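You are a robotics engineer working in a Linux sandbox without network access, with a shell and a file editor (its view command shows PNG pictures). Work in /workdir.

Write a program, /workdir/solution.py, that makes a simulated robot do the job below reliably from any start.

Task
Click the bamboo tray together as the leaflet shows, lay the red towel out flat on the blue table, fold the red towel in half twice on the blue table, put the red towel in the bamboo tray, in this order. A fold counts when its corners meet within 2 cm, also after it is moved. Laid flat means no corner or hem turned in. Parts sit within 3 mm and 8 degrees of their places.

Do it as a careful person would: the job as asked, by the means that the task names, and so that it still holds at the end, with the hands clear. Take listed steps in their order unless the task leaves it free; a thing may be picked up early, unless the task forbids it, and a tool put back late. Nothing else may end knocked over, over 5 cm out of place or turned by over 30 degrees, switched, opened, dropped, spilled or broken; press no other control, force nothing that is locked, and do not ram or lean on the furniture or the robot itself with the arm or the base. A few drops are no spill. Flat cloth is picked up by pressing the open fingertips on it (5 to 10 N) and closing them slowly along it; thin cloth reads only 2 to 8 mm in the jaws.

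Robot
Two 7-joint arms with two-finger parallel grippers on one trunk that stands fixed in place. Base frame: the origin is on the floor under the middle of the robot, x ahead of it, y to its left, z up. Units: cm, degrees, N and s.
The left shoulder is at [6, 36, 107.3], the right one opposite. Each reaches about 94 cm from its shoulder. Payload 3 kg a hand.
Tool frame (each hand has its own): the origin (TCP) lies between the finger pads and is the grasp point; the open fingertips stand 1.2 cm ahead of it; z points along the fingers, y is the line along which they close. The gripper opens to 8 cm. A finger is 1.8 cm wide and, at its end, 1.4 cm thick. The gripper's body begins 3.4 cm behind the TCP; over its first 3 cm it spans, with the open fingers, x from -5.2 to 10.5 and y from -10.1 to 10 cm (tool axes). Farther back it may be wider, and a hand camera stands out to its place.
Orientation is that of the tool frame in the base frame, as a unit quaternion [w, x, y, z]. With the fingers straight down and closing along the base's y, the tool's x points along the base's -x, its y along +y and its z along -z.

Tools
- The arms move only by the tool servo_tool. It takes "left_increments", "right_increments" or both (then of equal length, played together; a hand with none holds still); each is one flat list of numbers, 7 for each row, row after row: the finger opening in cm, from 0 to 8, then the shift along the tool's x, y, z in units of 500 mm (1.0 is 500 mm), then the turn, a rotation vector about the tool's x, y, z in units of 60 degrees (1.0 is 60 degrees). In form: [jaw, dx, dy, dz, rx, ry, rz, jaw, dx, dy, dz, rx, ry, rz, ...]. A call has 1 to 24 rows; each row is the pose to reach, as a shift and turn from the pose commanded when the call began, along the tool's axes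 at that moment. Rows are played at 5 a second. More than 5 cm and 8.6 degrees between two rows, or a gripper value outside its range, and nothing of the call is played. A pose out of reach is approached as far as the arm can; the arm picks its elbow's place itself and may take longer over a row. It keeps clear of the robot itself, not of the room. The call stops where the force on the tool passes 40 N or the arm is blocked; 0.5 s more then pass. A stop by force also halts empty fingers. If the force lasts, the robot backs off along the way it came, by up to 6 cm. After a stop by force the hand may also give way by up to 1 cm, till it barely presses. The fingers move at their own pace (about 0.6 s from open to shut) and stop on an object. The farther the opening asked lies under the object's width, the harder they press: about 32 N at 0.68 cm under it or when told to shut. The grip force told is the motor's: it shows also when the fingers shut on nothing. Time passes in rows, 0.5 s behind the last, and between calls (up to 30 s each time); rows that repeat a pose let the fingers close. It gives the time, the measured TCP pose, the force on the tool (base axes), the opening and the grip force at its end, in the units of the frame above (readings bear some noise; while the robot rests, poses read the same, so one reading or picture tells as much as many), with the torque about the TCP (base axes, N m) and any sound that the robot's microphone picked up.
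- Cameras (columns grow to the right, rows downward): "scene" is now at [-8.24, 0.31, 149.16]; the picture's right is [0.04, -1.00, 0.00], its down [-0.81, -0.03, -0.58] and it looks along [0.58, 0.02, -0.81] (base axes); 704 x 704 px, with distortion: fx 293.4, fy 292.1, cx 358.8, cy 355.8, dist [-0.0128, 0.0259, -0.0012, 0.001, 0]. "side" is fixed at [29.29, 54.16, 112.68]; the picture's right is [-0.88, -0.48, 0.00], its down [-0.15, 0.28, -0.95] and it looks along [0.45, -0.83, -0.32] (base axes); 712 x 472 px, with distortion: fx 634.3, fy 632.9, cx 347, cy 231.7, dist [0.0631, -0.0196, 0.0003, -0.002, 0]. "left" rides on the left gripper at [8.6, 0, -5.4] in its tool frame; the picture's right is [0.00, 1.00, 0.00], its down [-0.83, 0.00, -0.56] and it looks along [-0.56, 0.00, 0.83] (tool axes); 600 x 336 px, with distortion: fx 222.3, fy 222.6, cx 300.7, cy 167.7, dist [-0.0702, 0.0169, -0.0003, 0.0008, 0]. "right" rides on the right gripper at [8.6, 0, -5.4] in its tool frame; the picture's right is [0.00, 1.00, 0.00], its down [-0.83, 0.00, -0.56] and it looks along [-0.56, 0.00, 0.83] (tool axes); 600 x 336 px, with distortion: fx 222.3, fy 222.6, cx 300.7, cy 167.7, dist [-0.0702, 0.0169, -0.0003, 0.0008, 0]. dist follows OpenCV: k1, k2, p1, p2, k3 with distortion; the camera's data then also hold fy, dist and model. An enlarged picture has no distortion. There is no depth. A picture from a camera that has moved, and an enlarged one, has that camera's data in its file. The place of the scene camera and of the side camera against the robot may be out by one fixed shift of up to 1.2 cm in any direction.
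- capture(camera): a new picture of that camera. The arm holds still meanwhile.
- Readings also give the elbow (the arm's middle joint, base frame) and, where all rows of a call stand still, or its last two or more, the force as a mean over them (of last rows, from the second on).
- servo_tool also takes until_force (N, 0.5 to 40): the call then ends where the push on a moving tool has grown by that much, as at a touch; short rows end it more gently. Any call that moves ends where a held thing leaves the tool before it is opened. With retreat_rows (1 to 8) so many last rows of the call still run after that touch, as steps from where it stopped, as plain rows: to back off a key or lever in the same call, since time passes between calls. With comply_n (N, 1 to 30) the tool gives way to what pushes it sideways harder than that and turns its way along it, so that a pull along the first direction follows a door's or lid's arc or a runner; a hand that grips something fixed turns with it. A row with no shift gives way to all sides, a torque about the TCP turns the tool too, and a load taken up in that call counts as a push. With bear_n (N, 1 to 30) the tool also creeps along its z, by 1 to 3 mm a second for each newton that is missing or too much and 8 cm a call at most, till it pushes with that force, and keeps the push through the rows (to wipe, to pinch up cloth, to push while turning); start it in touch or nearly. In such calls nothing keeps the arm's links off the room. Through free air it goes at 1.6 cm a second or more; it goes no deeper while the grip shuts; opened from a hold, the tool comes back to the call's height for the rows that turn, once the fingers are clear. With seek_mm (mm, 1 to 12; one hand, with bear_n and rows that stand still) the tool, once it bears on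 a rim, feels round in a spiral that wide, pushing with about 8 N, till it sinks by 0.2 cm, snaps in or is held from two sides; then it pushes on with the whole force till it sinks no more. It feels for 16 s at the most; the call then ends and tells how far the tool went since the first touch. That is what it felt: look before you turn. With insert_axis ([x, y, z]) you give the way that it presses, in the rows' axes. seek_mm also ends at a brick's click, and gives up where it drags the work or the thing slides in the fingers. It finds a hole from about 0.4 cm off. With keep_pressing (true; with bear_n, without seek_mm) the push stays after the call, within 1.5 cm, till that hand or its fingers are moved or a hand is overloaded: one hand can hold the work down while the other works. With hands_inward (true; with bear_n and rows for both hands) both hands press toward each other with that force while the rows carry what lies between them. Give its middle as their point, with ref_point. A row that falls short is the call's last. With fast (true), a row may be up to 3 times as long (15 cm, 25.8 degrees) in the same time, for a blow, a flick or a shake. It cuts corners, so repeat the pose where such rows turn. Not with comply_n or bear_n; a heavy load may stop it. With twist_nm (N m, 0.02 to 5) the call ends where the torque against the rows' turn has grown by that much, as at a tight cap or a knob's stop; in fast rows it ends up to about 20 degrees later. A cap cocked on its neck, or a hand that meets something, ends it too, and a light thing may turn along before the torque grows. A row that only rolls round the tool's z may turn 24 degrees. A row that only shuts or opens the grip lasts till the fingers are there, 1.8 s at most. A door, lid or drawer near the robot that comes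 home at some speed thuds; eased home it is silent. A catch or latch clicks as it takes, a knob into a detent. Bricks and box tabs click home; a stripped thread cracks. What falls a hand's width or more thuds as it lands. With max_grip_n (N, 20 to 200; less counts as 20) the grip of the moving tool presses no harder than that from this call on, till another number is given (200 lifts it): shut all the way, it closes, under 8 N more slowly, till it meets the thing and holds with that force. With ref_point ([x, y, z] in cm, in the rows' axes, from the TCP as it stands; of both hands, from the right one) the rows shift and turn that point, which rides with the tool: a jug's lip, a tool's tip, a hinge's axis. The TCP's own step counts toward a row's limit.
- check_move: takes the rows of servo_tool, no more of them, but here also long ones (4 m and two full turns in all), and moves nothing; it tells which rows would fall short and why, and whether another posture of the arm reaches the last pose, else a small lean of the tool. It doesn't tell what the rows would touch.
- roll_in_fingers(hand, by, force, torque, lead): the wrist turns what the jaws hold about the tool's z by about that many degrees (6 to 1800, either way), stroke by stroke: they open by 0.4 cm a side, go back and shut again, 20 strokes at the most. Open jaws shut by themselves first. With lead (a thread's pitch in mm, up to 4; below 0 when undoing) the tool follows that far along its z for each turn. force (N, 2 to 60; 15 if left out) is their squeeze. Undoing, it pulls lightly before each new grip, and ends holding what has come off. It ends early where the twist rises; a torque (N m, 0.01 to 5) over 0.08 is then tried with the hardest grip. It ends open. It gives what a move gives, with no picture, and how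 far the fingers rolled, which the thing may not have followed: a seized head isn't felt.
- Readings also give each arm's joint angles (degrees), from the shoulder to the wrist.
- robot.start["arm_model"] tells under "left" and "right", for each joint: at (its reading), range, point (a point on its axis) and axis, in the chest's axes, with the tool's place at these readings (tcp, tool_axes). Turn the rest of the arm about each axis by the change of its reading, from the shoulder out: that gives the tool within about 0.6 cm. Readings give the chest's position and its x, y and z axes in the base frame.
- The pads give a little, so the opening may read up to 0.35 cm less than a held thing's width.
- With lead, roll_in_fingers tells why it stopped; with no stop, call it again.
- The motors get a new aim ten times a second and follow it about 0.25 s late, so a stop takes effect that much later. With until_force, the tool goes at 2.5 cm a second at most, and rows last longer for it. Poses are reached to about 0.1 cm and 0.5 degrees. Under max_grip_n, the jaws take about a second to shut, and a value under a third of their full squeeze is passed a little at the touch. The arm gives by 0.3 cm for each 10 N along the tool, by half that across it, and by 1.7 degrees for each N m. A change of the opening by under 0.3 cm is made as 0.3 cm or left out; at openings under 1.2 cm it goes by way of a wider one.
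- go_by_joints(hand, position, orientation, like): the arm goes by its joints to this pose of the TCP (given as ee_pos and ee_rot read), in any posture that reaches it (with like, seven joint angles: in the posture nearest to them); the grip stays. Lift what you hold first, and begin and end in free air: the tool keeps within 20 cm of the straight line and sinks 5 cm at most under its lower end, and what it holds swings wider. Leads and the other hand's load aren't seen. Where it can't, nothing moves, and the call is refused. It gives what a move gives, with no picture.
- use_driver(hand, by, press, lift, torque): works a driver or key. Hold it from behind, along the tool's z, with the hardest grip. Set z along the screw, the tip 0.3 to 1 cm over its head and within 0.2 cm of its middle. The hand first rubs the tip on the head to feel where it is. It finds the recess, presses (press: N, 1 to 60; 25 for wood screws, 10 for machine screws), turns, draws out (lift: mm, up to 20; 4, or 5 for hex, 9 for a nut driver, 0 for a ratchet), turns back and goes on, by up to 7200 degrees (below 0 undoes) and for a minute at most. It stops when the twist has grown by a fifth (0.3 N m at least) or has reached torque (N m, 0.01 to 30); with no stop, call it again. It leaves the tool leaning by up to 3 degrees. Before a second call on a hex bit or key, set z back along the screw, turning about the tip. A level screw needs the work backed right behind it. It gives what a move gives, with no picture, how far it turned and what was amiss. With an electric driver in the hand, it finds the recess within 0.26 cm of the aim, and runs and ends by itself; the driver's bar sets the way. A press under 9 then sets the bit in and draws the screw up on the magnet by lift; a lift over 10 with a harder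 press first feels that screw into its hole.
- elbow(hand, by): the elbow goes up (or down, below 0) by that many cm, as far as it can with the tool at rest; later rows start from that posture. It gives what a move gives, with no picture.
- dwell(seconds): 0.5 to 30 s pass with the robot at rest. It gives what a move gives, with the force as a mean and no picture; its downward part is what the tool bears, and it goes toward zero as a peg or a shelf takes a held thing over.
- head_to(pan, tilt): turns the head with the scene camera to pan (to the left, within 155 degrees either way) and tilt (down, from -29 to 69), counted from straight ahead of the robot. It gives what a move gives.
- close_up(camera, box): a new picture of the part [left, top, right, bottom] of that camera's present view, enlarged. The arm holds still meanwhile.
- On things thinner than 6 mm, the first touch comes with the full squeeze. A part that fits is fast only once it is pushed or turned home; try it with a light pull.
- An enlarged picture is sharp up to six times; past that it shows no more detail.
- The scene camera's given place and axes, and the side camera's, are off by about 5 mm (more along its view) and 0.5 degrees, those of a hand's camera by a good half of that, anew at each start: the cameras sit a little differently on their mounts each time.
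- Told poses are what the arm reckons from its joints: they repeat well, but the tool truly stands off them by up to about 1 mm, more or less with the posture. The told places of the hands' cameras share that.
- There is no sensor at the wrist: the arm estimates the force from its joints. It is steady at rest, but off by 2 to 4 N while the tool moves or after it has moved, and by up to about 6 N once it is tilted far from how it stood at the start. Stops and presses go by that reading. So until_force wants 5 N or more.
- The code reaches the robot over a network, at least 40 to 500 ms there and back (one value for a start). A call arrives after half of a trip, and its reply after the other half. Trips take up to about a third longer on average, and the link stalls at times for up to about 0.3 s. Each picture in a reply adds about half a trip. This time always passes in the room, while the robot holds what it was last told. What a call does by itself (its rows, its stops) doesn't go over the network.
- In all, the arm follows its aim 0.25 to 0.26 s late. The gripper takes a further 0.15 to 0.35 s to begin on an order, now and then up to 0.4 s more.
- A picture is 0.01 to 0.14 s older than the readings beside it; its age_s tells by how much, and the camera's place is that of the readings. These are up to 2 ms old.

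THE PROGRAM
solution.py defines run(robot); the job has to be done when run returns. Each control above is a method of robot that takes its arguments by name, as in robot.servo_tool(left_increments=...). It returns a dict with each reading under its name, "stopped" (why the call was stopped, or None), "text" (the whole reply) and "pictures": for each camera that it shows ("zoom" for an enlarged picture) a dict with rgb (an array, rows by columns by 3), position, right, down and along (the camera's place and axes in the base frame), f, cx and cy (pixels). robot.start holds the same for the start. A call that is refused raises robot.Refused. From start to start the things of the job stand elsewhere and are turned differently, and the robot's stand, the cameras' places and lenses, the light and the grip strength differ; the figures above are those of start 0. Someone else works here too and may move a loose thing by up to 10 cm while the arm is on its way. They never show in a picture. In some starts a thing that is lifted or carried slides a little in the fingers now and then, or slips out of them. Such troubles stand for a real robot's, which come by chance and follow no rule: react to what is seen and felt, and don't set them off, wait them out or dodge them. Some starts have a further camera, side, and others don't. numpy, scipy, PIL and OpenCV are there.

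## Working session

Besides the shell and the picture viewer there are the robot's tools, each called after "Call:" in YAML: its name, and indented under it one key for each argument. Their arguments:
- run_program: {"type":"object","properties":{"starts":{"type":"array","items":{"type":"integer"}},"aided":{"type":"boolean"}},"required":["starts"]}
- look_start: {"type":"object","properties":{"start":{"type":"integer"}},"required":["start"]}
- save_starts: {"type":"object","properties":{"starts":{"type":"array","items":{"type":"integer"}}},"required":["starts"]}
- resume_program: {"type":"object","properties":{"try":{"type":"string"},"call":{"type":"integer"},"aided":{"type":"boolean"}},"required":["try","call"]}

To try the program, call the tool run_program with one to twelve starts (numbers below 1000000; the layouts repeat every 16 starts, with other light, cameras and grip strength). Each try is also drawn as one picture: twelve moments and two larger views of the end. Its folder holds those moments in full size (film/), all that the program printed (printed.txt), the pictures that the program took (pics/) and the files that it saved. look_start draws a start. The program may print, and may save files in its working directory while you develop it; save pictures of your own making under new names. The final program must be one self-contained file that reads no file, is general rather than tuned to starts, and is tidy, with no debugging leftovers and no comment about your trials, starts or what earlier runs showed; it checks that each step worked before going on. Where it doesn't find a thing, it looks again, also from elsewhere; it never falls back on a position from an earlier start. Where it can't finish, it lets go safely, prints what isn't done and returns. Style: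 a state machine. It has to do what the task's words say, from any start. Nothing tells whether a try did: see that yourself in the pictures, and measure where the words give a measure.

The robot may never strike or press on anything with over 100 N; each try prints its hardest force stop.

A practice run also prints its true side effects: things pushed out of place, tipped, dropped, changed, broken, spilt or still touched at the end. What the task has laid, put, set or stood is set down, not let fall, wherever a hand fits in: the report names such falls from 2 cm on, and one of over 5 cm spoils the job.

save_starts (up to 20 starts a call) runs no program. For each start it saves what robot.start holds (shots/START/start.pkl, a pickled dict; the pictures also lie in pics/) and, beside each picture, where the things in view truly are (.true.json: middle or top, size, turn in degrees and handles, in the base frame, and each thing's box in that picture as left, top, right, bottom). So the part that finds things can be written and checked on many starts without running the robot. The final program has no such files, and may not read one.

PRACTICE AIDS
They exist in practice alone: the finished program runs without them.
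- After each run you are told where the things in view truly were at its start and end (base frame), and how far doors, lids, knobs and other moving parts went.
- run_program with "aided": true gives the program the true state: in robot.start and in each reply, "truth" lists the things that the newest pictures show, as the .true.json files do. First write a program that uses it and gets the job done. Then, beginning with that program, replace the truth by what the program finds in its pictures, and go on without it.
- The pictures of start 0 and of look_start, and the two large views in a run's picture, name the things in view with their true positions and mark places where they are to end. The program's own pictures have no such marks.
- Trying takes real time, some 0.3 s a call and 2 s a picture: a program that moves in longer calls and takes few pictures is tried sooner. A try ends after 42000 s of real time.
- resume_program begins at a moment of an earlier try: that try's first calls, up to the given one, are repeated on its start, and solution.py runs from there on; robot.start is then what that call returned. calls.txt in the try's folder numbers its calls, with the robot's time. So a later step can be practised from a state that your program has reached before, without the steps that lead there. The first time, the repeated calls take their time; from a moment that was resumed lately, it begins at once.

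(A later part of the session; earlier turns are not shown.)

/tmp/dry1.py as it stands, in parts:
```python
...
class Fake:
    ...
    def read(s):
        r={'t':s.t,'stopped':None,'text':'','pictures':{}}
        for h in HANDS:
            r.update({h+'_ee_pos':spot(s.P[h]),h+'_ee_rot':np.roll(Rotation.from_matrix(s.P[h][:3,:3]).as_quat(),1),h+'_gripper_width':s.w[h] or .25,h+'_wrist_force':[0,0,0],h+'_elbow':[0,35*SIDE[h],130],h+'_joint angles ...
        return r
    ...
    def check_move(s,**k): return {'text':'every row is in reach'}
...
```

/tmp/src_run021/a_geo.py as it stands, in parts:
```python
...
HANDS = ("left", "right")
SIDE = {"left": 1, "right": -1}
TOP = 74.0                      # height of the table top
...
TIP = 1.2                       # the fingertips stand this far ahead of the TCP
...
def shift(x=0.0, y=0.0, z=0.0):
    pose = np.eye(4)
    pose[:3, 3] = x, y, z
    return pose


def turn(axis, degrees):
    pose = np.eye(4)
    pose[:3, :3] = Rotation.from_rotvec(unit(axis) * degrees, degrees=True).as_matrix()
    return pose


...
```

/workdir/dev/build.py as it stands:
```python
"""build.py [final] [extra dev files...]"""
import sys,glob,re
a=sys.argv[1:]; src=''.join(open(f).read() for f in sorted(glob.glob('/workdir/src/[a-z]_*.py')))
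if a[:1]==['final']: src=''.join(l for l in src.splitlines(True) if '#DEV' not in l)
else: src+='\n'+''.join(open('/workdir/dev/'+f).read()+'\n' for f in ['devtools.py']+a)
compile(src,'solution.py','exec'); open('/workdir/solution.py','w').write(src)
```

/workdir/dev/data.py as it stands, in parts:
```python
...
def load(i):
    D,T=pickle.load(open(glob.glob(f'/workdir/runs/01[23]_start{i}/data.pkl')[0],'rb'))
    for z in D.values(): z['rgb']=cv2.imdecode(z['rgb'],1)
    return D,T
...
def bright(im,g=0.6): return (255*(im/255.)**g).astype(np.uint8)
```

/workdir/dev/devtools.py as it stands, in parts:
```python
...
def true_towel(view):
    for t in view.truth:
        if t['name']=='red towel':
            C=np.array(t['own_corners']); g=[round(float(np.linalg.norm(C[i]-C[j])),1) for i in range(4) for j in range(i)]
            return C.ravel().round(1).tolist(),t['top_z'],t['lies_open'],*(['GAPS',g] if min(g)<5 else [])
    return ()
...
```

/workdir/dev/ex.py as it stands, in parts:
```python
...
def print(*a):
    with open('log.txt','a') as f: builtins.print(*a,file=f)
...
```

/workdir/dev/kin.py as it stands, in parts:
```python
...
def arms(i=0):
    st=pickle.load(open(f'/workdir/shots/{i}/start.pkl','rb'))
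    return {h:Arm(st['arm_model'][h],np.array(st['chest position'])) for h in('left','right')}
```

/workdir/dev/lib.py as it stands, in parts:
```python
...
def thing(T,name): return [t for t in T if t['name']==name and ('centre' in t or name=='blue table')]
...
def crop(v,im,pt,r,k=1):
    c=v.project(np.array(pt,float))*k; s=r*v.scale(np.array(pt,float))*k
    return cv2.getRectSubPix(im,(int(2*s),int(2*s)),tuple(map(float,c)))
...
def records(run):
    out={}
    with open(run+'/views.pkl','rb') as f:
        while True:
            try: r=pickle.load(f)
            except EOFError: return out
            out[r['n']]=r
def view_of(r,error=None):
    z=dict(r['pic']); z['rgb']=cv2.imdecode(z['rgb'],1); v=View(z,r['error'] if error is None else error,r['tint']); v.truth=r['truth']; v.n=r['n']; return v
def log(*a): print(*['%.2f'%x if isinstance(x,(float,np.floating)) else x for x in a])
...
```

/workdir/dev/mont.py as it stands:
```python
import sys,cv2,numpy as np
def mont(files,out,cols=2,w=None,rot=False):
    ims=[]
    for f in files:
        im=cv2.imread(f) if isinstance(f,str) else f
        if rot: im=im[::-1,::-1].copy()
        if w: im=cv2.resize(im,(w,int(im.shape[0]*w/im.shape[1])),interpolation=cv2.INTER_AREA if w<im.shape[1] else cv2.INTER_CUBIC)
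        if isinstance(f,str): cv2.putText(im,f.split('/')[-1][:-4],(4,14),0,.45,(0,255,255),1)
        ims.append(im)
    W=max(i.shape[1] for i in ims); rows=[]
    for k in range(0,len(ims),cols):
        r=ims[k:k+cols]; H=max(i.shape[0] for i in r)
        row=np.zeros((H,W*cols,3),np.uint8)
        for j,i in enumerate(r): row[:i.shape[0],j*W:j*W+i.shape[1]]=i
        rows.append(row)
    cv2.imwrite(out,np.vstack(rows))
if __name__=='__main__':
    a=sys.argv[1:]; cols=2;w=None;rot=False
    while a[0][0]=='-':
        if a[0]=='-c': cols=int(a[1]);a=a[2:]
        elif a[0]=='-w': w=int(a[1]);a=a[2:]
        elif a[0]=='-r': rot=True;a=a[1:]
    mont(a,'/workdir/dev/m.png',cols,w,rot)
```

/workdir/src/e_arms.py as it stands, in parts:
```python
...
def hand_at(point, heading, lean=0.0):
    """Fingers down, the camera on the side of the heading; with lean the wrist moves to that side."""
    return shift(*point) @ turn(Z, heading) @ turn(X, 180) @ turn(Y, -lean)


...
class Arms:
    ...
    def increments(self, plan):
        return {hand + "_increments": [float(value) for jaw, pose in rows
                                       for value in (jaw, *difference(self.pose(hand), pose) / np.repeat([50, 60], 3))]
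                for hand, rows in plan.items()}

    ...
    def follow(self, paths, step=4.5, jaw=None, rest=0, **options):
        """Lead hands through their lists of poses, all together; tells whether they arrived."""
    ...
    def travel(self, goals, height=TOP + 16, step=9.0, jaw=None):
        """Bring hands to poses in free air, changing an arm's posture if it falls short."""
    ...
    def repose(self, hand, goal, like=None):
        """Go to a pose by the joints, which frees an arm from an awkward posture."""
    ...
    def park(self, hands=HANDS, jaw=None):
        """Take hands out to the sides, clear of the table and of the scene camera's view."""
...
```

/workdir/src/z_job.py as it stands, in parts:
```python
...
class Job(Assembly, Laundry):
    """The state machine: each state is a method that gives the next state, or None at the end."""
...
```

```bash
cd /workdir; for s in 7 4 11 6 13 15 9 8 3 1; do echo == $s $(grep -c "slipped" runs/022_start$s/log.txt); sed -n '/CLOTH begins/,$p' runs/022_start$s/log.txt | grep -B2 -E "TROUBLE" | grep -v '^--' | cut -c1-210 | head -15; done
```

```text
== 7 0
 567.8   still open [3.61]
 569.9   pinch [('right', array([ 54.96, -15.18,  74.  ]), 0.0)]
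 571.6 TROUBLE the towel does not come up in the fingers
== 4 2
 444.1   hold Hold([39.95 11.12 74.7 ] way 90 span 38.9 (90, 90) lean [-0.  0.]) A
 458.6   pinch [('left', array([39.98, 28.27, 74.31]), 0.14), ('right', array([40.01, -5.98, 74.21]), 0.23)]
 462.4 TROUBLE the towel has slipped out of the fingers
 512.2   pinch [('right', array([59.58,  3.01, 74.05]), 0.0)]
 517.4   pinch [('right', array([59.51,  3.11, 74.05]), 0.0)]
 518.9 TROUBLE the towel does not come up in the fingers
 523.7      ! {} ['stopped in row 6 (right hand): the force on the tool passed its limit at 50 N (the readings are from after the'] [('left', array([15.64,  5.73]))] [('left', [49.42, 16.13, 87.09], [-8, 9, 31,
 527.9      ! {'fast': True} ['stopped in row 4 (right hand): the force on the tool passed its limit at 61 N (the readings are from after the'] [('left', array([37.87, 45.53])), ('right', array([59.19, 43.67]))
 527.9 TROUBLE a hand was stopped on its way: stopped in row 4 (right hand): the force on the tool passed its limit at 61 N (the readings are from after the stop); the commanded pose is now the measured one
 645.3   pinch [('left', array([40.01, 30.31, 74.32]), 0.85)]
 646.3      ! {} ['stopped in row 2 (left hand): the held thing left the tool; the commanded pose is now the measured one'] [('left', array([35.47, 14.92])), ('right', array([35.5 , 14.81]))] [('left', [39.93, 
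 646.3 TROUBLE what the hand held has slipped out of it
== 11 0
== 6 0
 466.9   pinch [('left', array([68.51, 29.72, 74.26]), 0.0)]
 472.8   pinch [('left', array([68.44, 29.69, 74.26]), 0.0)]
 474.5 TROUBLE the towel does not come up in the fingers
 580.9   pinch [('right', array([76.51, -1.16, 74.54]), 0.0)]
 586.7   pinch [('right', array([76.43, -1.27, 74.55]), 0.0)]
 588.5 TROUBLE the towel does not come up in the fingers
 642.7   pinch [('right', array([76.86, -1.91, 74.35]), 0.0)]
 648.6   pinch [('right', array([76.75, -1.81, 74.35]), 0.0)]
 650.4 TROUBLE the towel does not come up in the fingers
 701.2   pinch [('left', array([65.96,  7.44, 74.02]), 0.0)]
 707.1   pinch [('left', array([66.12,  7.65, 74.03]), 0.0)]
 708.9 TROUBLE the towel does not come up in the fingers
 760.3   pinch [('left', array([59.01, -0.3 , 74.01]), 0.0)]
 766.2   pinch [('left', array([58.97, -0.21, 74.03]), 0.0)]
 767.9 TROUBLE the towel does not come up in the fingers
== 13 1
 405.3   still open [0.88]
 407.1   pinch [('left', array([59.3 , 34.35, 74.05]), 0.0)]
 408.7 TROUBLE the towel does not come up in the fingers
 419.6   tray in view 43 1.49 [-0.04  0.13  0.03] err [ 0.09  0.14 -0.07] yaw -0.2 tilt 0/0.0
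 419.6   tray [ 54.9  -41.77  74.  ] 90.72 goal [ 54.8  -42.02  74.  ] True
 419.6 TROUBLE the towel is not in sight
 423.8   tray in view 45 1.49 [-0.05  0.13  0.03] err [ 0.09  0.13 -0.07] yaw -0.2 tilt 0/0.0
 423.8   tray [ 54.9  -41.77  74.  ] 90.72 goal [ 54.8  -42.02  74.  ] True
 423.8 TROUBLE the towel is not in sight
 428.0   tray in view 47 1.49 [-0.05  0.12  0.03] err [ 0.09  0.13 -0.07] yaw -0.3 tilt 0/0.0
 428.0   tray [ 54.9  -41.77  74.  ] 90.72 goal [ 54.8  -42.02  74.  ] True
 428.0 TROUBLE the towel is not in sight
 432.3   tray in view 49 1.48 [-0.05  0.13  0.03] err [ 0.09  0.14 -0.07] yaw -0.2 tilt 0/0.0
 432.3   tray [ 54.9  -41.77  74.  ] 90.72 goal [ 54.8  -42.02  74.  ] True
 432.3 TROUBLE the towel is not in sight
== 15 6
 634.9   pinch [('left', array([47.  , 24.91, 74.23]), 0.0)]
 641.4   pinch [('left', array([46.98, 24.97, 74.19]), 0.0)]
 643.1 TROUBLE the towel does not come up in the fingers
 700.7   pinch [('left', array([56.14, 27.11, 74.21]), 0.0)]
 707.2   pinch [('left', array([56.09, 27.11, 74.23]), 0.0)]
 708.9 TROUBLE the towel does not come up in the fingers
 716.5      ! {} ['right hand out of reach, approached as far as the arm can: row 1 (row 1: the arm would meet the other arm; sho'] [('right', array([11.9,  0. ]))] [('right', [61.61, 16.48, 95.89], [26, 52, 30
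 719.8      ! {'fast': True} ['stopped in row 3 (left hand): the force on the tool passed its limit at 55 N (the readings are from after the '] [('left', array([33.92, 12.33])), ('right', array([72.06, 11.55]))
 719.8 TROUBLE a hand was stopped on its way: stopped in row 3 (left hand): the force on the tool passed its limit at 55 N (the readings are from after the stop) (hand on the other arm); the commanded pose is n
== 9 3
== 8 0
== 3 1
== 1 0
 315.9      ! joints [] [] [('left', [27.7, 9.49, 87.18], [48, -9, 13, 167, -95, 36, 59]), ('right', [27.71, -10.92, 87.11], [36, -11, 24, 169, -96, 34, 60])]
 318.0      ! {} ["left hand out of reach, approached as far as the arm can: row 7 (row 7: the arm would meet the robot's body; s", "right hand out of reach, approached as far as the arm can: row 7 (row 7: the 
 318.0 TROUBLE the hands do not get through with the towel
 349.2      ! joints [] [] [('left', [27.7, 9.45, 87.17], [43, -9, 18, 167, -95, 36, 59]), ('right', [27.71, -10.91, 87.15], [36, -11, 24, 169, -97, 34, 60])]
 351.3      ! {} ["left hand out of reach, approached as far as the arm can: row 7 (row 7: the arm would meet the robot's body; s", "right hand out of reach, approached as far as the arm can: row 7 (row 7: the 
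 351.3 TROUBLE the hands do not get through with the towel
 382.0      ! joints [] [] [('left', [27.74, 9.43, 87.18], [43, -9, 18, 167, -96, 36, 60]), ('right', [27.76, -10.94, 87.14], [36, -11, 23, 169, -96, 33, 60])]
 384.2      ! {} ["left hand out of reach, approached as far as the arm can: row 7 (row 7: the arm would meet the robot's body; s", "right hand out of reach, approached as far as the arm can: row 7 (row 7: the 
 384.2 TROUBLE the hands do not get through with the towel
 415.7      ! joints [] [] [('left', [27.73, 9.48, 87.14], [42, -9, 18, 167, -95, 36, 59]), ('right', [27.73, -10.88, 87.17], [37, -11, 23, 169, -96, 34, 60])]
 417.8      ! {} ["left hand out of reach, approached as far as the arm can: row 7 (row 7: the arm would meet the robot's body; s", "right hand out of reach, approached as far as the arm can: row 7 (row 7: the 
 417.8 TROUBLE the hands do not get through with the towel
 450.2      ! joints [] [] [('left', [27.76, 9.47, 87.18], [43, -9, 18, 167, -95, 36, 59]), ('right', [27.74, -10.94, 87.15], [37, -11, 22, 169, -96, 34, 59])]
 452.3      ! {} ["left hand out of reach, approached as far as the arm can: row 7 (row 7: the arm would meet the robot's body; s", "right hand out of reach, approached as far as the arm can: row 7 (row 7: the 
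 452.3 TROUBLE the hands do not get through with the towel
```

```bash
cd /workdir/dev; cat data.py; python3 - <<'E'
import json,glob
for i in range(16):
    T=json.load(open(f'/workdir/shots/{i}/pics/'+[f for f in __import__('os').listdir(f'/workdir/shots/{i}/pics') if 'scene' in f and 'true' in f][0]))
    T=T if isinstance(T,list) else T.get('things',T)
    o=[]
    for t in T:
        c=t.get('centre') or t.get('middle') or t.get('top')
        if t['name'] in('back board','name block','black side rail','bamboo tray','red towel') and c: o.append('%s(%.0f,%.0f)'%(t['name'].split()[-1][:3],c[0],c[1]))
    print(i,*o)
E
grep -n "def \|^class " ../src/h_assembly.py
```

```text
import pickle,glob,cv2,numpy as np
def load(i):
    D,T=pickle.load(open(glob.glob(f'/workdir/runs/01[23]_start{i}/data.pkl')[0],'rb'))
    for z in D.values(): z['rgb']=cv2.imdecode(z['rgb'],1)
    return D,T
IDS=list(range(200,224))
def bgr(z): return np.ascontiguousarray(z['rgb'][...,::-1])
def bright(im,g=0.6): return (255*(im/255.)**g).astype(np.uint8)
0 tra(73,-53) boa(77,-28) blo(68,-30) rai(76,-13) rai(51,-21) tow(69,12) tra(73,-53)
1 tra(58,-40) boa(66,-9) blo(57,-13) rai(74,-7) rai(40,-14) tow(54,18) tra(58,-40)
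2 tra(67,-38) boa(65,-7) blo(72,-4) rai(50,-4) rai(50,-11) tow(64,25) tra(67,-38)
3 tra(64,-40) boa(78,-10) blo(51,-4) rai(58,-18) tow(64,22) tra(64,-40)
4 tra(60,-40) boa(67,-5) blo(72,-3) rai(46,-0) rai(57,-10) tow(59,20) tra(60,-40)
5 tra(57,-38) boa(74,-6) blo(68,-9) rai(49,-1) rai(54,-15) tow(58,24) tra(57,-38)
6 tra(72,-48) boa(76,-14) blo(59,-23) rai(68,2) rai(60,-13) tow(64,15) tra(72,-48)
7 tra(56,-40) boa(72,-5) blo(63,-3) rai(58,-12) rai(49,0) tow(59,15) tra(56,-40)
8 tra(64,-48) boa(70,-19) blo(79,-24) rai(43,-20) rai(61,-16) tow(60,11) tra(64,-48)
9 tra(68,-26) boa(76,2) blo(71,-9) rai(64,10) rai(52,-6) tow(64,25) tra(68,-26)
10 tra(62,-48) boa(73,-9) blo(81,-15) rai(53,-21) rai(58,-5) tow(64,10) tra(62,-48)
11 tra(63,-31) boa(76,0) blo(84,-12) rai(63,-8) rai(59,3) tow(64,20) tra(63,-31)
12 tra(66,-39) boa(79,-12) blo(48,6) rai(64,1) rai(62,-10) tow(65,24) tra(66,-39)
13 tra(68,-34) boa(78,-1) blo(74,4) rai(56,11) rai(57,-6) tow(64,25) tra(68,-34)
14 tra(75,-42) boa(84,-11) blo(73,-15) rai(58,-5) rai(61,-19) tow(66,19) tra(75,-42)
15 tra(67,-50) boa(76,-16) blo(62,-28) rai(53,-10) rai(49,-26) tow(64,5) tra(67,-50)
5:def top_grip(kind, along=0.0):
10:class Assembly(Workplace):
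16:    def kind(self):
20:    def open_table(self, points):
24:    def parts_in(self, view, inside):
43:    def part_near(self, view, point):
56:    def find_again(self):
68:    def looks_for_parts(self):
79:    def find_parts(self):
95:    def draw_tray_near(self):
97:        def effort(tray):
113:    def plan_grasp(self, pose, lift=0.0):
142:    def pick(self):
181:    def shove(self):
189:        def merit(way):
205:    def check_hold(self):
209:    def stand_up(self):
249:    def held_in(self, view):
253:            def held(n):
266:    def align(self):
270:        def cost(item):
276:        def look(aside, height):
283:        def hidden():
298:    def enter_slot(self, site):
304:        def dipped(depth, back, aside, roll, rise=0.8):
320:    def enter_pins(self, site):
339:    def insert(self):
360:    def put_part_down(self):
```

```bash
cd /workdir; sed -n '/424.4 == fold/,/== fold_again/p' runs/022_start7/log.txt | cut -c1-250 | head -12; for s in 0 1 3 5 8 9 7; do echo $s; grep -A6 "== fold 4" runs/022_start$s/log.txt | grep -E "pinch|seen" | head -2 | cut -c1-250;  done; cd dev; python3 - <<'E'
from lib import *
R=records('/workdir/runs/022_start7'); ims=[]
for n in (44,45):
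    v=view_of(R[n]); ims.append(crop(v,bright(v.rgb[...,::-1]).copy(),(55,8,74),34))
mont(ims,'m.png',2,700)
E
```

```text
 424.4 == fold 4
 424.4   crease Hold([56.3   9.63 74.95] way 1 span 30.8 (180, 180) lean [-19.    -0.41]) bow 0.19
 435.4   pinch [('left', array([72.12,  9.9 , 74.5 ]), 0.23), ('right', array([41.22,  9.45, 74.48]), 0.23)]
 451.6   elbow right [-12.2, -57.3, 124.11] [36.7, -68.1, -48.8, 151.6, -44.2, 87.7, 15.5]
 454.3      ! joints [] [] [('left', [35.21, 50.08, 107.89], [-6, -44, -18, 155, -13, 68, -14]), ('right', [35.01, -50.0, 108.01], [-26, -42, 0, 155, 0, 67, -26])]
 454.3   towel 45 0.53 [25.35 35.51 24.47 34.4 ] [8.12 2.25 3.25 2.44] 1.06
 454.3    seen [ 36.67  12.    38.92 -13.25  74.17  -9.    70.92  15.25] true [33.6, 8.2, 73.6, 68.2, 15.3, 74.1, 70.8, 15.2, 74.1, 35.8, 11.8, 74.1] 75.90 0.54 GAPS [35.3, 37.9, 2.6, 4.2, 32.6, 35.2]
 454.3   front edge [35.19 12.45 74.  ] [ 37.81 -13.19  74.  ] depth [36.81 36.27] front 35.42
 454.3 == draw_to_edge 4
 463.8   tugged [(array([38.25, 10.35, 74.28]), array([ 4.6, -1.5, 10.6])), (array([ 38.22, -10.21,  74.23]), array([2.9, 1.6, 9.2]))]
 468.5   towel 46 0.53 [25.75 34.79 24.3  33.25] [11.75  1.19  4.38  3.  ] 0.85
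 468.5    seen [ 35.92  12.25  35.92 -13.5   70.67 -11.75  69.17  12.5 ] true [32.9, 8.8, 71.2, 66.5, 12.9, 74.1, 69.1, 12.6, 74.1, 34.0, 12.0, 73.7] 75.60 0.53 GAPS [34.0, 36.5, 2.6, 4.2, 32.5, 35.1]
0
 508.3   pinch [('left', array([82.58, 21.99, 74.47]), 0.24), ('right', array([51.35, 21.85, 74.4 ]), 0.24)]
 533.2    seen [48.11 22.5  48.36 -2.   84.61 -1.75 82.86 22.5 ] true [46.8, 21.8, 74.1, 82.3, 22.4, 74.1, 83.1, 22.3, 74.2, 47.8, 22.3, 74.2] 75.80 0.52 GAPS [35.5, 36.3, 0.8, 1.1, 34.5, 35.3]
1
 271.6   pinch [('left', array([70.01, 15.03, 74.49]), 0.32), ('right', array([38.95, 20.74, 74.49]), 0.24)]
 290.3    seen [ 32.54  11.5   33.04 -12.75  69.54 -13.    67.79  11.5 ] true [31.8, 11.3, 74.1, 67.4, 11.6, 74.1, 68.0, 11.4, 74.2, 32.5, 11.7, 74.2] 75.80 0.52 GAPS [35.6, 36.2, 0.6, 0.8, 34.9, 35.5]
3
5
 339.6   pinch [('left', array([72.77, 13.59, 74.44]), 0.24), ('right', array([41.5 , 14.63, 74.49]), 0.24)]
 361.8    seen [38.12 15.25 38.37 -9.   75.12 -9.25 72.62 15.25] true [37.2, 15.0, 74.1, 72.8, 15.1, 74.1, 72.9, 14.9, 74.2, 37.7, 15.3, 74.2] 75.80 0.52 GAPS [35.6, 35.7, 0.2, 0.6, 35.1, 35.2]
8
 606.0   pinch [('left', array([72.68,  8.52, 74.48]), 0.49), ('right', array([41.31,  8.84, 74.47]), 0.23)]
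 627.3    seen [38.51 14.75 38.76 -9.5  73.01 -9.75 73.01 14.  ] true [37.5, 14.7, 74.1, 72.5, 10.6, 74.1, 73.0, 13.8, 74.1, 37.9, 14.8, 74.2] 75.90 0.51 GAPS [35.2, 35.5, 3.2, 0.4, 34.9, 35.1]
9
 832.2   pinch [('left', array([77.12, 13.42, 74.41]), 0.22), ('right', array([45.62, 13.08, 74.53]), 0.28)]
 850.3    seen [43.36 18.75 43.61 -5.5  80.86 -5.5  78.11 18.75] true [42.3, 18.5, 74.1, 77.1, 18.6, 74.1, 78.4, 18.5, 74.1, 43.5, 18.9, 74.1] 75.80 0.53 GAPS [34.8, 36.1, 1.3, 1.3, 33.6, 34.9]
7
 435.4   pinch [('left', array([72.12,  9.9 , 74.5 ]), 0.23), ('right', array([41.22,  9.45, 74.48]), 0.23)]
 454.3    seen [ 36.67  12.    38.92 -13.25  74.17  -9.    70.92  15.25] true [33.6, 8.2, 73.6, 68.2, 15.3, 74.1, 70.8, 15.2, 74.1, 35.8, 11.8, 74.1] 75.90 0.54 GAPS [35.3, 37.9, 2.6, 4.2, 32.6, 35.2]
```

View /workdir/dev/m.png

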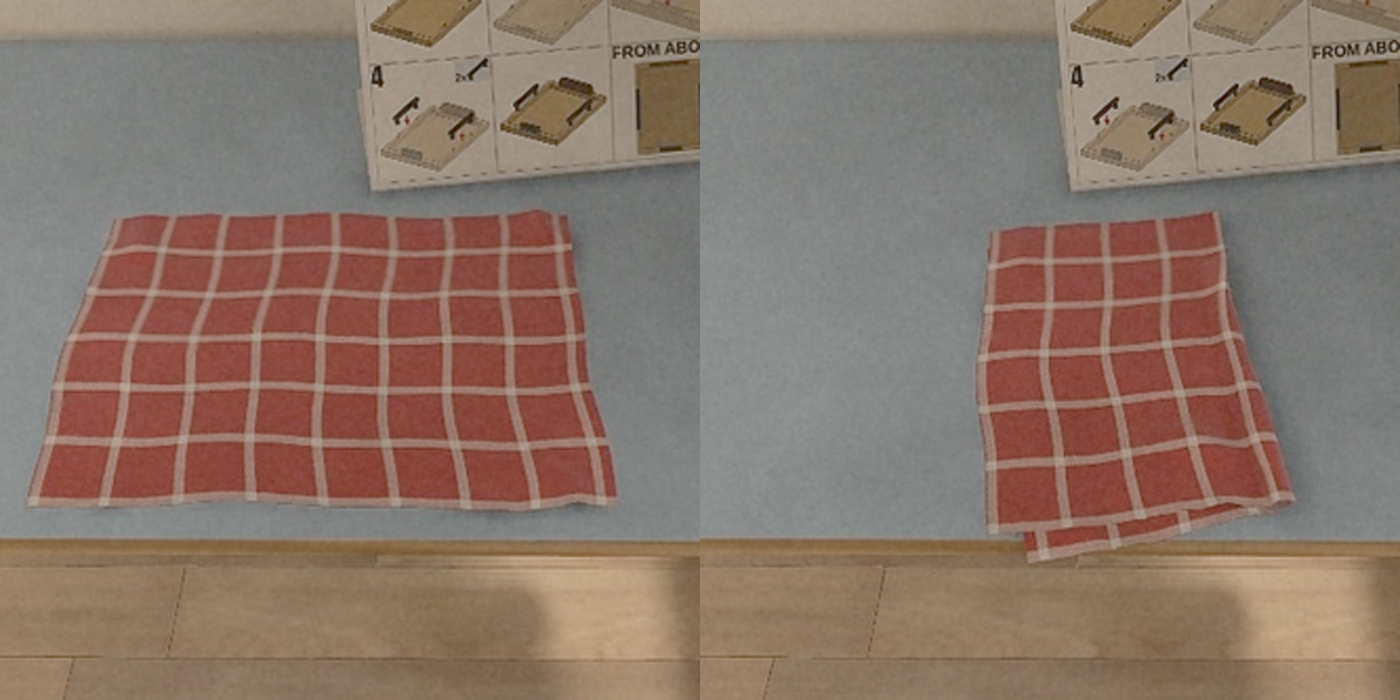

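```bash
cd /workdir; sed -n '/CLOTH begins/,$p' runs/022_start8/log.txt | grep -E "towel [0-9]|slack|==|hold H|stretched" | cut -c1-130 | head -42; cd dev; python3 - <<'E'
from lib import *
ims=[]
for s,ns in ((4,(39,43,53)),(9,(63,65,67)),(8,None)):
    R=records('/workdir/runs/022_start%d'%s)
    if ns is None:
        import re
        L=open('/workdir/runs/022_start8/log.txt').read().split('CLOTH begins')[1]; a=[int(x) for x in re.findall(r'towel (\d+) ',L)]; ns=(a[0],a[2],a[6])
    for n in ns:
        v=view_of(R[n]); t=thing(v.truth,'red towel')[0]; c=np.mean(t['own_corners'],0); im=crop(v,bright(v.rgb[...,::-1]).copy(),c,33); cv2.putText(im,f'{s}:{n}',(4,24),0,.8,(0,255,255),2); ims.append(im[im.shape[0]//7:-im.shape[0]//8])
mont(ims,'m.png',3,560)
E
```

```text
 274.7   towel 36 0.99 [49.66 30.26 48.97 35.17] [2.12 1.81 0.12 3.  ] 2.85
 274.7   slack [-0.43  0.09  0.47  3.63 -0.98 -0.8 ] 0
 274.7 == smooth 4
 288.7   towel 37 1.00 [49.6  30.68 49.22 35.42] [2.44 1.44 0.81 3.44] 2.63
 288.7   slack [-0.54 -0.15  0.29  3.32 -0.86 -0.86] 1
 288.7 == smooth 4
 288.7     check left hand would fall short: row 7 (row 7: the arm is stretched; short by 1.4 cm and 0.0 degrees; no clear posture
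 288.7     check left hand would fall short: row 7 (row 7: the arm is stretched; short by 1.4 cm and 0.0 degrees; no clear posture
 288.7     check left hand would fall short: row 7 (row 7: the arm is stretched; short by 1.3 cm and 0.0 degrees; no clear posture
 288.7 == spread 4
 288.7   hold Hold([44.68  6.4  74.7 ] way 103 span 43.2 (90, 90) lean [-0. -0.]) A
 307.1   stretched 39.50 0.26 0.26 [ 2.  -0.8  1.5] [ 0.4  2.2 -1. ]
 322.7   towel 39 0.96 [49.   33.3  48.51 32.52] [1.94 1.81 0.19 1.75] 1.71
 322.7   slack [0.4  1.64 0.39 1.8  0.58 2.1 ] 0
 322.7 == smooth 4
 336.0   towel 40 0.98 [48.75 34.25 49.51 33.02] [1.88 0.81 0.75 1.38] 0.70
 336.0   slack [ 0.39 -0.35 -0.61  1.14  0.64  2.11] 1
 336.0 == smooth 4
 354.3   towel 41 0.99 [48.5  34.25 49.01 33.51] [4.56 0.31 0.12 1.88] 0.75
 354.3   slack [ 0.15  0.14 -0.12  0.89  0.14  1.37] 2
 354.3 == smooth 4
 370.4   towel 42 0.99 [48.52 35.25 49.26 32.75] [3.   0.62 1.81 1.69] 0.48
 370.4   slack [ 0.61  0.4  -0.12  0.13 -0.35  1.64] 3
 370.4 == smooth 4
 385.5   towel 43 0.99 [48.26 35.25 49.77 32.77] [3.69 0.62 1.69 0.75] 0.50
 385.5   slack [ 0.63  0.4  -0.39  0.13 -0.36  1.36] 4
 385.5 == smooth 4
 400.4   towel 44 0.99 [48.26 35.25 49.52 32.77] [4.31 0.5  1.31 0.25] 0.41
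 400.4   slack [ 0.63  0.4  -0.14  0.14 -0.36  1.61] 5
 400.4 == spread 4
 400.4   hold Hold([70.81 11.71 74.7 ] way 92 span 43.1 (90, 90) lean [-0. -0.]) B
 421.5   stretched 39.63 0.29 0.26 [ 1.  -0.1  0.3] [ 2.1  3.9 -1. ]
 438.6   towel 46 1.00 [49.06 35.51 49.   32.51] [4.06 0.69 1.5  5.38] 0.86
 438.6   slack [ 0.05  0.62  0.39 -0.86 -0.86  1.13] 0
 438.6 == smooth 4
 451.1   towel 47 1.01 [48.81 35.76 48.75 33.02] [3.62 1.19 0.5  7.06] 0.45
 451.1 == spread 4
 451.1   hold Hold([40.46 10.56 74.7 ] way 87 span 42.4 (90, 90) lean [-0.  0.]) A
 468.4   stretched 39.52 0.26 0.26 [ 1.4 -0.9  1.3] [-1.   3.9 -1.2]
 483.7   towel 49 0.94 [46.02 33.25 49.26 34.11] [1.25 4.   0.69 2.88] 0.92
 483.7   slack [2.6  2.12 1.14 0.89 0.34 0.48] 0
 483.7 == smooth 4
```

View /workdir/dev/m.png

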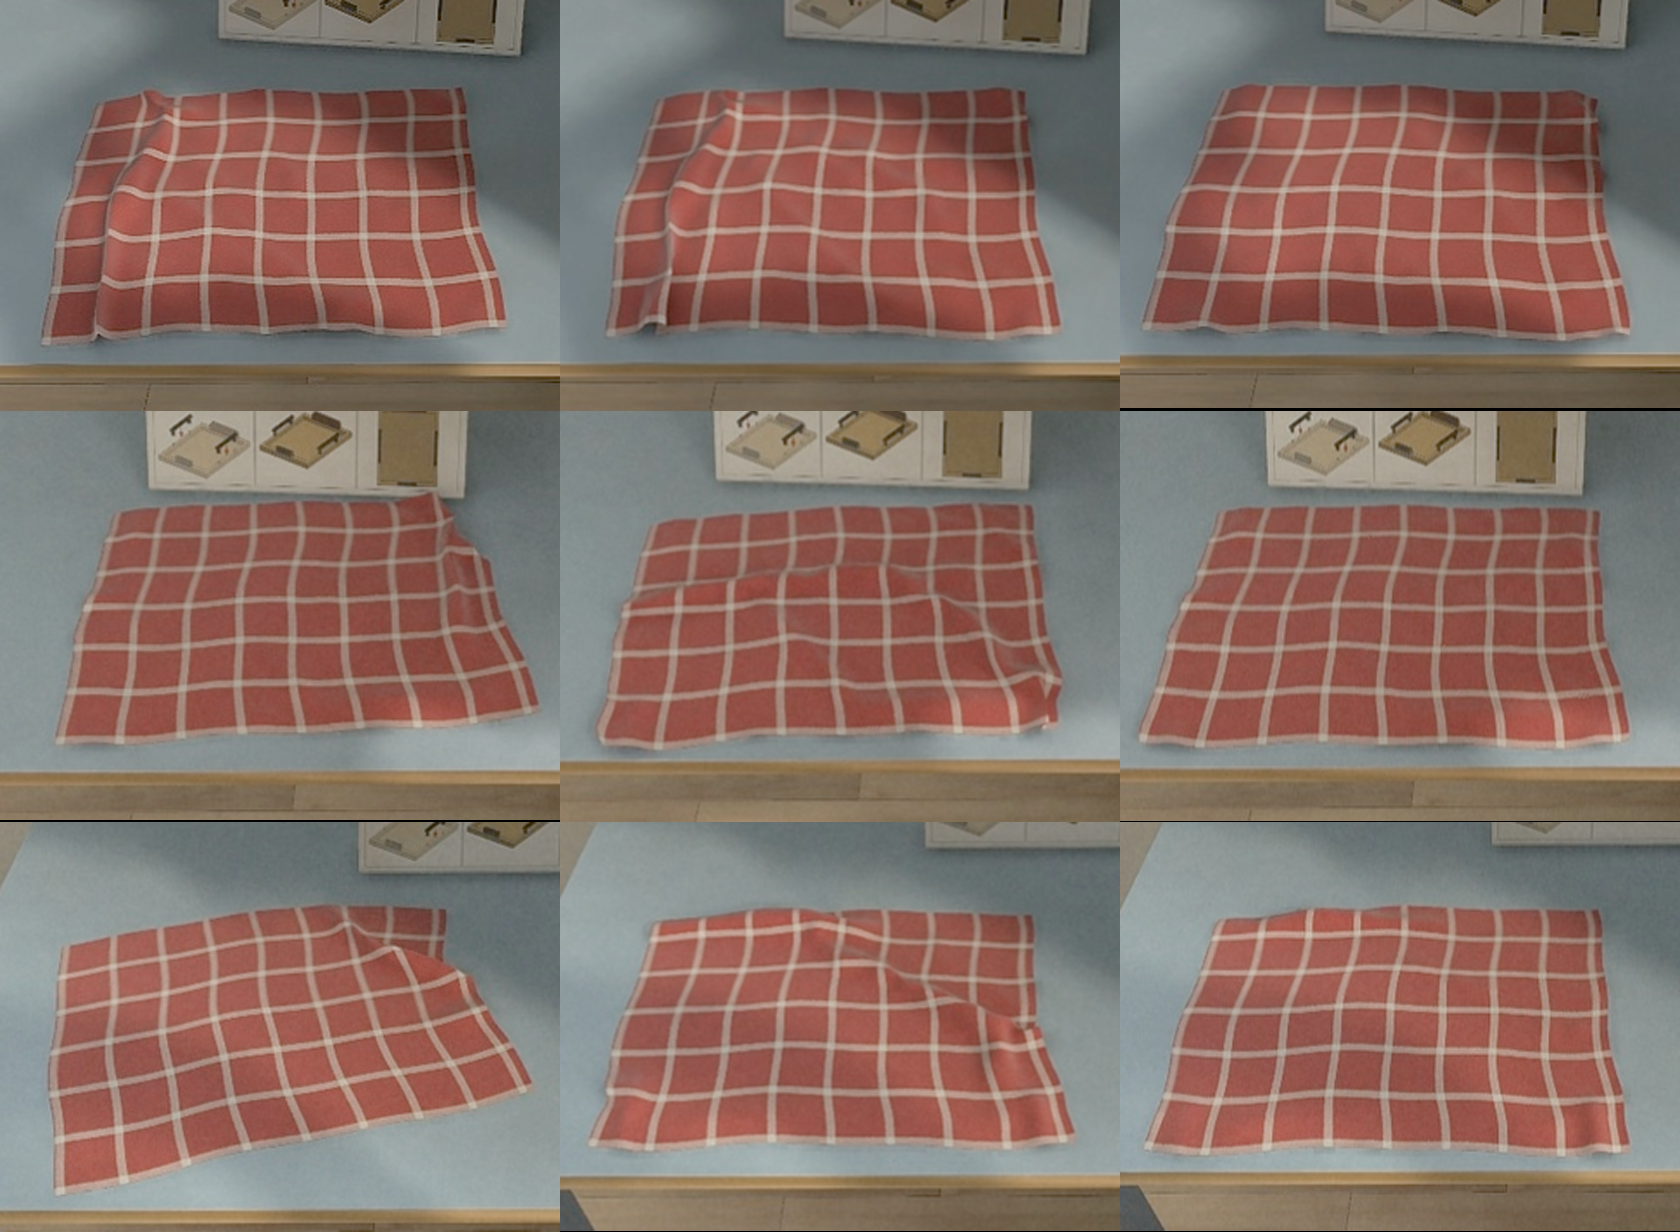

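```bash
cd /workdir; sed -n '/CLOTH begins/,$p' runs/022_start8/log.txt | head -22 | cut -c1-260; sed -n 56,95p src/h_assembly.py
```

```text
 270.2 CLOTH begins
 273.4   elbow right [-4.81, -23.9, 135.69] [-41.2, -43.7, 14.0, 155.4, 10.2, 67.6, -34.9]
 274.7      ! joints [] [] [('left', [34.99, 49.96, 108.02], [0, -46, -23, 155, -17, 70, -10]), ('right', [34.95, -50.03, 107.98], [-26, -42, 0, 156, 0, 67, -26])]
 274.7   towel 36 0.99 [49.66 30.26 48.97 35.17] [2.12 1.81 0.12 3.  ] 2.85
 274.7    seen [ 37.76  30.25  49.51 -18.    78.76 -10.25  72.01  38.25] true [49.3, -18.2, 74.1, 78.3, -10.6, 74.1, 71.3, 38.5, 74.1, 36.8, 30.1, 74.1] 76.40 0.99
 274.7   slack [-0.43  0.09  0.47  3.63 -0.98 -0.8 ] 0
 274.7 == smooth 4
 274.7    option -6.19 Hold([ 63.75 -11.68  74.93] way 195 span 27.4 (0, 0) lean [-14.51  -3.82])
 274.7     check left hand would fall short: row 4 (row 4: the arm would meet the other arm; short by 6.4 cm and 5.0 degrees; another posture of the arm reaches the last pose)
 274.7    option -5.54 Hold([ 63.75 -11.68  74.93] way 195 span 27.4 (0, 180) lean [-14.51  -3.82])
 274.7     check right hand would fall short: row 4, 5, 6, 7 (row 4: the arm would meet the other arm; short by 4.2 cm and 62.0 degrees; another posture of the arm reaches the last pose)
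 274.7    option -5.12 Hold([ 63.75 -11.68  74.93] way 195 span 27.4 (180, 180) lean [-14.51  -3.82])
 274.7     check right hand would fall short: row 4, 5, 6, 7 (row 4: the arm would meet the other arm; short by 4.2 cm and 62.0 degrees; another posture of the arm reaches the last pose)
 274.7    option -0.64 Hold([73.12 13.62 74.82] way 98 span 45.0 (90, 90) lean [-7.92 -1.16])
 284.5   tugged [(array([70.  , 36.3 , 74.31]), array([ 0.4, -2.1,  9.9])), (array([76.71, -9.03, 74.28]), array([-1.5,  3.6, 10.3]))]
 285.5      ! {} [] [('right', array([0.84, 0.44]))] [('left', [69.76, 36.57, 82.95], [14, 34, -14, 113, 12, 27, 0]), ('right', [76.48, -9.34, 82.68], [10, 51, 14, 81, -19, 42, 23])]
 288.7   towel 37 1.00 [49.6  30.68 49.22 35.42] [2.44 1.44 0.81 3.44] 2.63
 288.7    seen [ 37.76  30.25  49.26 -18.    79.01 -10.5   72.26  38.25] true [49.0, -18.1, 74.1, 78.8, -10.4, 74.1, 71.5, 38.6, 74.1, 36.9, 30.4, 74.1] 76.20 0.99
 288.7   slack [-0.54 -0.15  0.29  3.32 -0.86 -0.86] 1
 288.7 == smooth 4
 288.7    option -5.62 Hold([ 63.8  -11.79  74.93] way 194 span 27.7 (0, 0) lean [-14.55  -3.65])
 288.7     check left hand would fall short: row 4, 5 (row 4: the arm would meet the other arm; short by 6.1 cm and 5.0 degrees; another posture of the arm reaches the last pose)
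    def find_again(self):
        """Look from above for the part that was last under the right hand."""
        point = spot(self.arms.pose("right")) * [1, 1, 0] + TOP * Z
        self.arms.park(jaw=8.0)
        self.follow_tray()
        self.arms.travel({"right": looking_at(point, 33, 180, 22)})
        pose, score = self.part_near(self.eyes.hand("right"), point)
        if score < 0.6:
            return self.find_parts
        self.loose[0] = self.kind, pose
        return self.pick

    def looks_for_parts(self):
        """Ever wider looks for the parts; each gives what it shows and the score that ends the search."""
        (x, y, _), front, middle = spot(self.tray), self.front, self.table[1, 3]
        yield self.parts_in(self.eyes.scene((front, front + 48), (middle - 36, middle + 26)), False), SURE
        yield self.parts_in(self.eyes.scene((x - 20, x + 20), (y - 20, y + 20)), True), SURE
        for aside in (-36, 36):
            yield self.parts_in(self.eyes.scene((front, front + 60), (middle + aside - 32, middle + aside + 32)), False), 1.1
        for heading in (270, 200) if self.kind != "rail" else ():
            self.arms.travel({"right": looking_at((front + 26, middle - 6, TOP), 38, heading, 0)})
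            yield self.parts_in(self.eyes.hand("right"), False), 1.15

    def find_parts(self):
        """Find the next part; if it shows nowhere, the towel may lie on it."""
        self.arms.park(jaw=8.0)
        self.follow_tray()
        seen, best = [], 0
        for found, enough in self.looks_for_parts():
            seen = sorted(seen + found, key=lambda item: (item[1] != self.kind, -item[0]))
            best = max([score for score, kind, _ in seen if kind == self.kind], default=0)
            if best > enough:
                break
        self.loose = []
        for _, kind, pose in seen:
            if all(np.linalg.norm(middle_of(kind, pose) - middle_of(*other)) > 2.5 for other in self.loose):
                self.loose.append((kind, pose))
        return self.draw_tray_near if best > (SURE if self.kind == "rail" else 0.8) else self.draw_towel_aside

    def draw_tray_near(self):
```

```bash
cd /workdir; sed -n 1,56p src/h_assembly.py; sed -n 140,182p src/h_assembly.py; sed -n 336,377p src/h_assembly.py; grep -n "rail" runs/022_start3/log.txt | sed -n 1,14p | cut -c1-220
```

```text
# ---------------------------------------------------------------- putting the tray together

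def top_grip(kind, along=0.0):
    """The tool in the frame of a standing part that it holds from above."""
    return hand_at((along, 0, SHAPES[kind].high[2] - 0.5), 0)


class Assembly(Workplace):
    """The states that click the parts into the tray. The right hand does the work, the left helps."""

    fumbled = None              # where the next part lay when the fingers last failed to take it

    @property
    def kind(self):
        """The part of the leaflet's next step."""
        return next(kind for k, (kind, _) in enumerate(SITES) if k not in self.seated)

    def open_table(self, points):
        """Which points lie on the bare table within the right hand's reach."""
        return self.bare(points, 1) & (np.linalg.norm((points - shoulder("right"))[..., :2], axis=-1) < 94)

    def parts_in(self, view, inside):
        """The loose parts that a view shows on the table, or inside the tray, as (score, kind, pose)."""
        if inside:
            kinds = [self.kind]
            where = spot(self.tray), TOP + FLOOR, lambda points: in_tray(self.tray, points)
        else:
            kinds = sorted((kind for k, (kind, _) in enumerate(SITES) if k not in self.seated), key="block".__eq__)
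            where = spot(self.table) + 30 * X, TOP, self.open_table
        found, known = [], self.seated_parts()
        for kind in kinds:
            pose, score = find_part(view, kind, *where, self.tray, known)
            if score > 0.6 and (kind == self.kind or score < 1): log("  seen", view.n, kind, score, *(() if pose is None else (spot(pose), is_lying(pose), versus(view, kind, pose))))  #DEV
            if score > 0.7:
                red = sample(view.colour("towel"), view.project(carry(pose, SHAPES[kind].core))).mean()
                if red > 0.03: log("  red", red)  #DEV
                found.append((score * (red < 0.12), kind, pose))
                known = known + [(SHAPES[kind], pose)]
        return found

    def part_near(self, view, point):
        """The next part's pose and score in a view of the right hand: on the table, in the tray or at its site."""
        kind, tray = self.kind, self.tray
        known = [self.own_hand(), *self.seated_parts(), *((SHAPES[other], at) for other, at in self.loose[1:])]
        found = [find_part(view, kind, point, floor, lambda p: region(p) & (np.linalg.norm(p - point, axis=-1) < 20), tray, known)
                 for floor, region in ((TOP, self.open_table), (TOP + FLOOR, lambda p: in_tray(tray, p, -2)))]
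        colour = part_colour(view, kind, point, tray)
        found += [search(view, SHAPES[kind], [tray @ site], cells((-0.4, 0.5), (-0.4, 0.5), 0.2), colour, 0.2, 1, known)
                  for k, (other, site) in enumerate(SITES) if other == kind and k not in self.seated
                  if sample(colour, view.project(carry(tray @ site, SHAPES[kind].core))).mean() > 0.6]
        log("  near", view.n, *((round(s, 2), spot(p), is_lying(p), versus(view, kind, p)) for p, s in found if s > 0.4))  #DEV
        return max(found, key=lambda item: item[1])

    def find_again(self):
        return best

    def pick(self):
        """Look at the next part from close by, take it and lift it."""
        arms, (kind, pose) = self.arms, self.loose[0]
        tool, opening, _, _ = self.plan_grasp(pose)
        aside = tool[:3, 1] * np.sign(tool[:3, 1] @ (shoulder("right") - spot(tool))) * [1, 1, 0]
        arms.travel({"right": shift(*(4.5 * aside + 9 * Z)) @ tool}, jaw=max(opening, 3.6))
        view = self.eyes.hand("right")
        hidden = [self.own_hand()] + [(SHAPES[other], at) for other, at in self.loose[1:]]
        pose, score = search(view, SHAPES[kind], [slid(pose, (0, 0, yaw)) for yaw in range(-12, 13, 3)],
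                             cells((-2, 2.1), (-2, 2.1), 0.25), part_colour(view, kind, spot(pose), self.tray), 0.25, 2, hidden)
        log("  close", view.n, score, difference(self.loose[0][1], pose)[[0, 1, 5]], versus(view, kind, pose))  #DEV
        if score < SURE:
            other, merit = self.part_near(view, spot(pose))
            if merit > max(0.75, score + 0.2):
                self.loose[0] = kind, other
                return self.pick
            if score < 0.55:
                return self.find_parts
        self.loose[0] = kind, pose
        around = view.project(middle_of(kind, pose) + cells((-5, 5), (-5, 5), 0.5, -0.6))
        tool, opening, held, room = self.plan_grasp(pose, 0.35 * (sample(view.colour("towel"), around).mean() > 0.03))
        if room < 0.15 or self.fumbled is not None and np.linalg.norm(middle_of(kind, pose) - self.fumbled) < 2:
            return self.shove
        self.fumbled = middle_of(kind, pose)
        above = tool @ shift(0, 0, -5)
        arms.travel({"right": above}, height=above[2, 3] + 4, step=4.5, jaw=opening)
        if not arms.move("right", tool, step=1.5, until_force=10):
            raise Trouble(f"the fingers do not get down round the {kind}")
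        arms.grip(["right"], 0)
        across = {"rail": 1.0}.get(kind, SHAPES[kind].high[2]) if is_lying(pose) else 1.3
        log("  gripped", arms.width("right"), arms.reading["right_finger_force"], arms.force("right"))  #DEV
        if abs(arms.width("right") - across) > 0.35:
            arms.grip(["right"], opening)
            raise Trouble(f"the {kind} is not squarely in the fingers")
        self.held, self.fumbled = held, None
        arms.move("right", raised(tool, 2.5), raised(shift(*(aside * 1.5)) @ tool, 9), step=3)
        self.check_hold()
        return self.stand_up if is_lying(pose) else self.align

    def shove(self):
        """Press on a part that is hard to take, and slide it to where the fingers have room round it."""
        if arms.clicks == clicks:
            raise Trouble("the rail has not clicked home")

    def insert(self):
        """Put the held part in, check that it is home and let go of it."""
        arms, kind = self.arms, self.kind
        index, site = self.site[0], self.tray @ self.site[1]
        if kind == "rail":
            self.enter_pins(site)
        else:
            self.enter_slot(site)
            log("  home", difference(site @ inverse(self.held), arms.pose("right")), arms.force("right"))  #DEV
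            if abs(difference(site, arms.pose("right") @ self.held)[2]) > 0.35:
                raise Trouble(f"the {kind} has not gone down into its slot")
        arms.grip(["right"], 4.0)
        self.held = None
        self.seated.append(index)
        self.loose = []
        arms.rise(["right"], 8)
        view = self.eyes.hand("right")  #DEV
        pickle.dump((view.n, kind, site, self.tray), open("seat.pkl", "ab"))  #DEV
        log("  seated", view.n, versus(view, kind, site), versus(view, "tray", self.tray))  #DEV
        return self.carry_on

    def put_part_down(self):
        """Set a part that a hand still holds down in the tray, or under the left hand on the table."""
        arms = self.arms
        holding = [hand for hand in HANDS if arms.jaw[hand] == 0 and arms.width(hand) > 0.6]
        if "right" in holding and self.held is not None:
            if arms.pose("left")[2, 2] > -0.5:
                arms.grip(["left"], 5.0)
                arms.move("left", arms.pose("left") @ shift(0, 0, -12))
            arms.move("right", raised(arms.pose("right"), 4), step=1)
            if arms.width("right") > 0.6 and arms.reading["stopped"] is None:
                heading = wrap(bearing(self.tray[:3, 0]), 200, 180)
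                arms.travel({"right": hand_at(spot(self.tray) + 9 * Z, heading)}, height=TOP + 14, step=4.5)
            holding = ["right"]
        for hand in holding[::-1]:
            arms.move(hand, placed(arms.pose(hand), [*spot(arms.pose(hand))[:2], TOP + 1.5]), step=0.5, until_force=6)
            arms.grip([hand], min(8.0, arms.width(hand) + 2.5))
            arms.move(hand, arms.pose(hand) @ shift(0, 0, -6), step=2)
        self.held = None
62: 165.3   seen 22 rail 0.60 [49.1  -4.72 74.  ] False err [-8.47 13.63  0.95] yaw 13.6 tilt 94/0.0
84: 210.0   seen 28 rail 1.37 [ 58.7  -15.99  75.  ] True err [-0.04  0.07 -0.09] yaw -0.5 tilt 94/94.0
110: 273.2   seen 37 rail 1.06 [74.65 -1.19 74.  ] False err [22.58 48.65 -2.45] yaw 20.7 tilt 0/0.0
119: 284.9   seen 43 rail 1.03 [74.67 -1.15 74.  ] False err [22.28 48.84 -2.45] yaw 20.3 tilt 0/0.0
128: 296.8   seen 49 rail 1.06 [74.65 -1.18 74.  ] False err [22.5  48.7  -2.45] yaw 20.6 tilt 0/0.0
137: 308.4   seen 55 rail 1.04 [74.68 -1.16 74.  ] False err [22.34 48.8  -2.45] yaw 20.4 tilt 0/0.0
146: 320.0   seen 61 rail 1.05 [74.68 -1.15 74.  ] False err [22.3  48.83 -2.45] yaw 20.3 tilt 0/0.0
155: 331.4   seen 67 rail 1.04 [74.65 -1.18 74.  ] False err [22.57 48.66 -2.45] yaw 20.7 tilt 0/0.0
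164: 343.2   seen 73 rail 1.03 [74.68 -1.16 74.  ] False err [22.34 48.8  -2.45] yaw 20.4 tilt 0/0.0
173: 354.7   seen 79 rail 1.04 [74.64 -1.17 74.  ] False err [22.47 48.72 -2.45] yaw 20.6 tilt 0/0.0
182: 365.8   seen 85 rail 1.05 [74.66 -1.17 74.  ] False err [22.47 48.73 -2.45] yaw 20.6 tilt 0/0.0
```

```bash
cd /workdir; cp -r src src_022; cat > dev/q1.py <<'E'
def run(robot):
    job=Job(robot); arms=job.arms; arms.park(jaw=6.5)
    front=30.3
    def P(hand,x,z,yc,lean,splay=0,yaw=0,opening=6.5,half=10.2):
        s=SIDE[hand]; R=turn(Z,-s*yaw)@turn(Y,-lean)@turn(X,-s*splay)
        lower=np.array([front+x,yc+s*half,TOP+z])
        return shift(*(lower+R[:3,0]*opening/2))@R@hand_at(TIP*Z,90*s)
    arms.travel({h:P(h,-2,14,1,0) for h in HANDS}); arms.follow({h:[P(h,-4,10,1,45)] for h in HANDS})
    for hand, like in zip(HANDS, ([25, 0, 12, 160, -120, 30, 63], [8, 20, 40, 140, -103, 45, 46])): arms.repose(hand,P(hand,-4,10,1,45),like)
    for yc in (1,-3,6):
      for lean in (45,41,37,33):
        for splay,yaw in ((0,0),(12,0),(20,0),(0,15),(0,30),(10,20)):
            out=[]
            for xb,dip in ((-4,-3.5),(-3.4,-2.6)):
                plan={h:[(6.5,P(h,x,z,yc,lean,splay,yaw)) for x,z in ((xb,10),(xb,3),(xb,dip),(-.6,dip),(.1,.6))] for h in HANDS}
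                t=robot.check_move(**arms.increments(plan))['text']
                out.append([(a,b,c) for a,b,c in re.findall(r'(left|right) hand would fall short: row ([\d, ]+) \(row \d+: ([^;]*; short by [\d.]+)',t)] or 'ok')
            log(yc,lean,splay,yaw,str(out).replace("the arm would meet the ","").replace('short by ','').replace("'",'').replace('"',''))
    log(t[:600])
E
python3 dev/build.py q1.py
```

```text
(no output)
```

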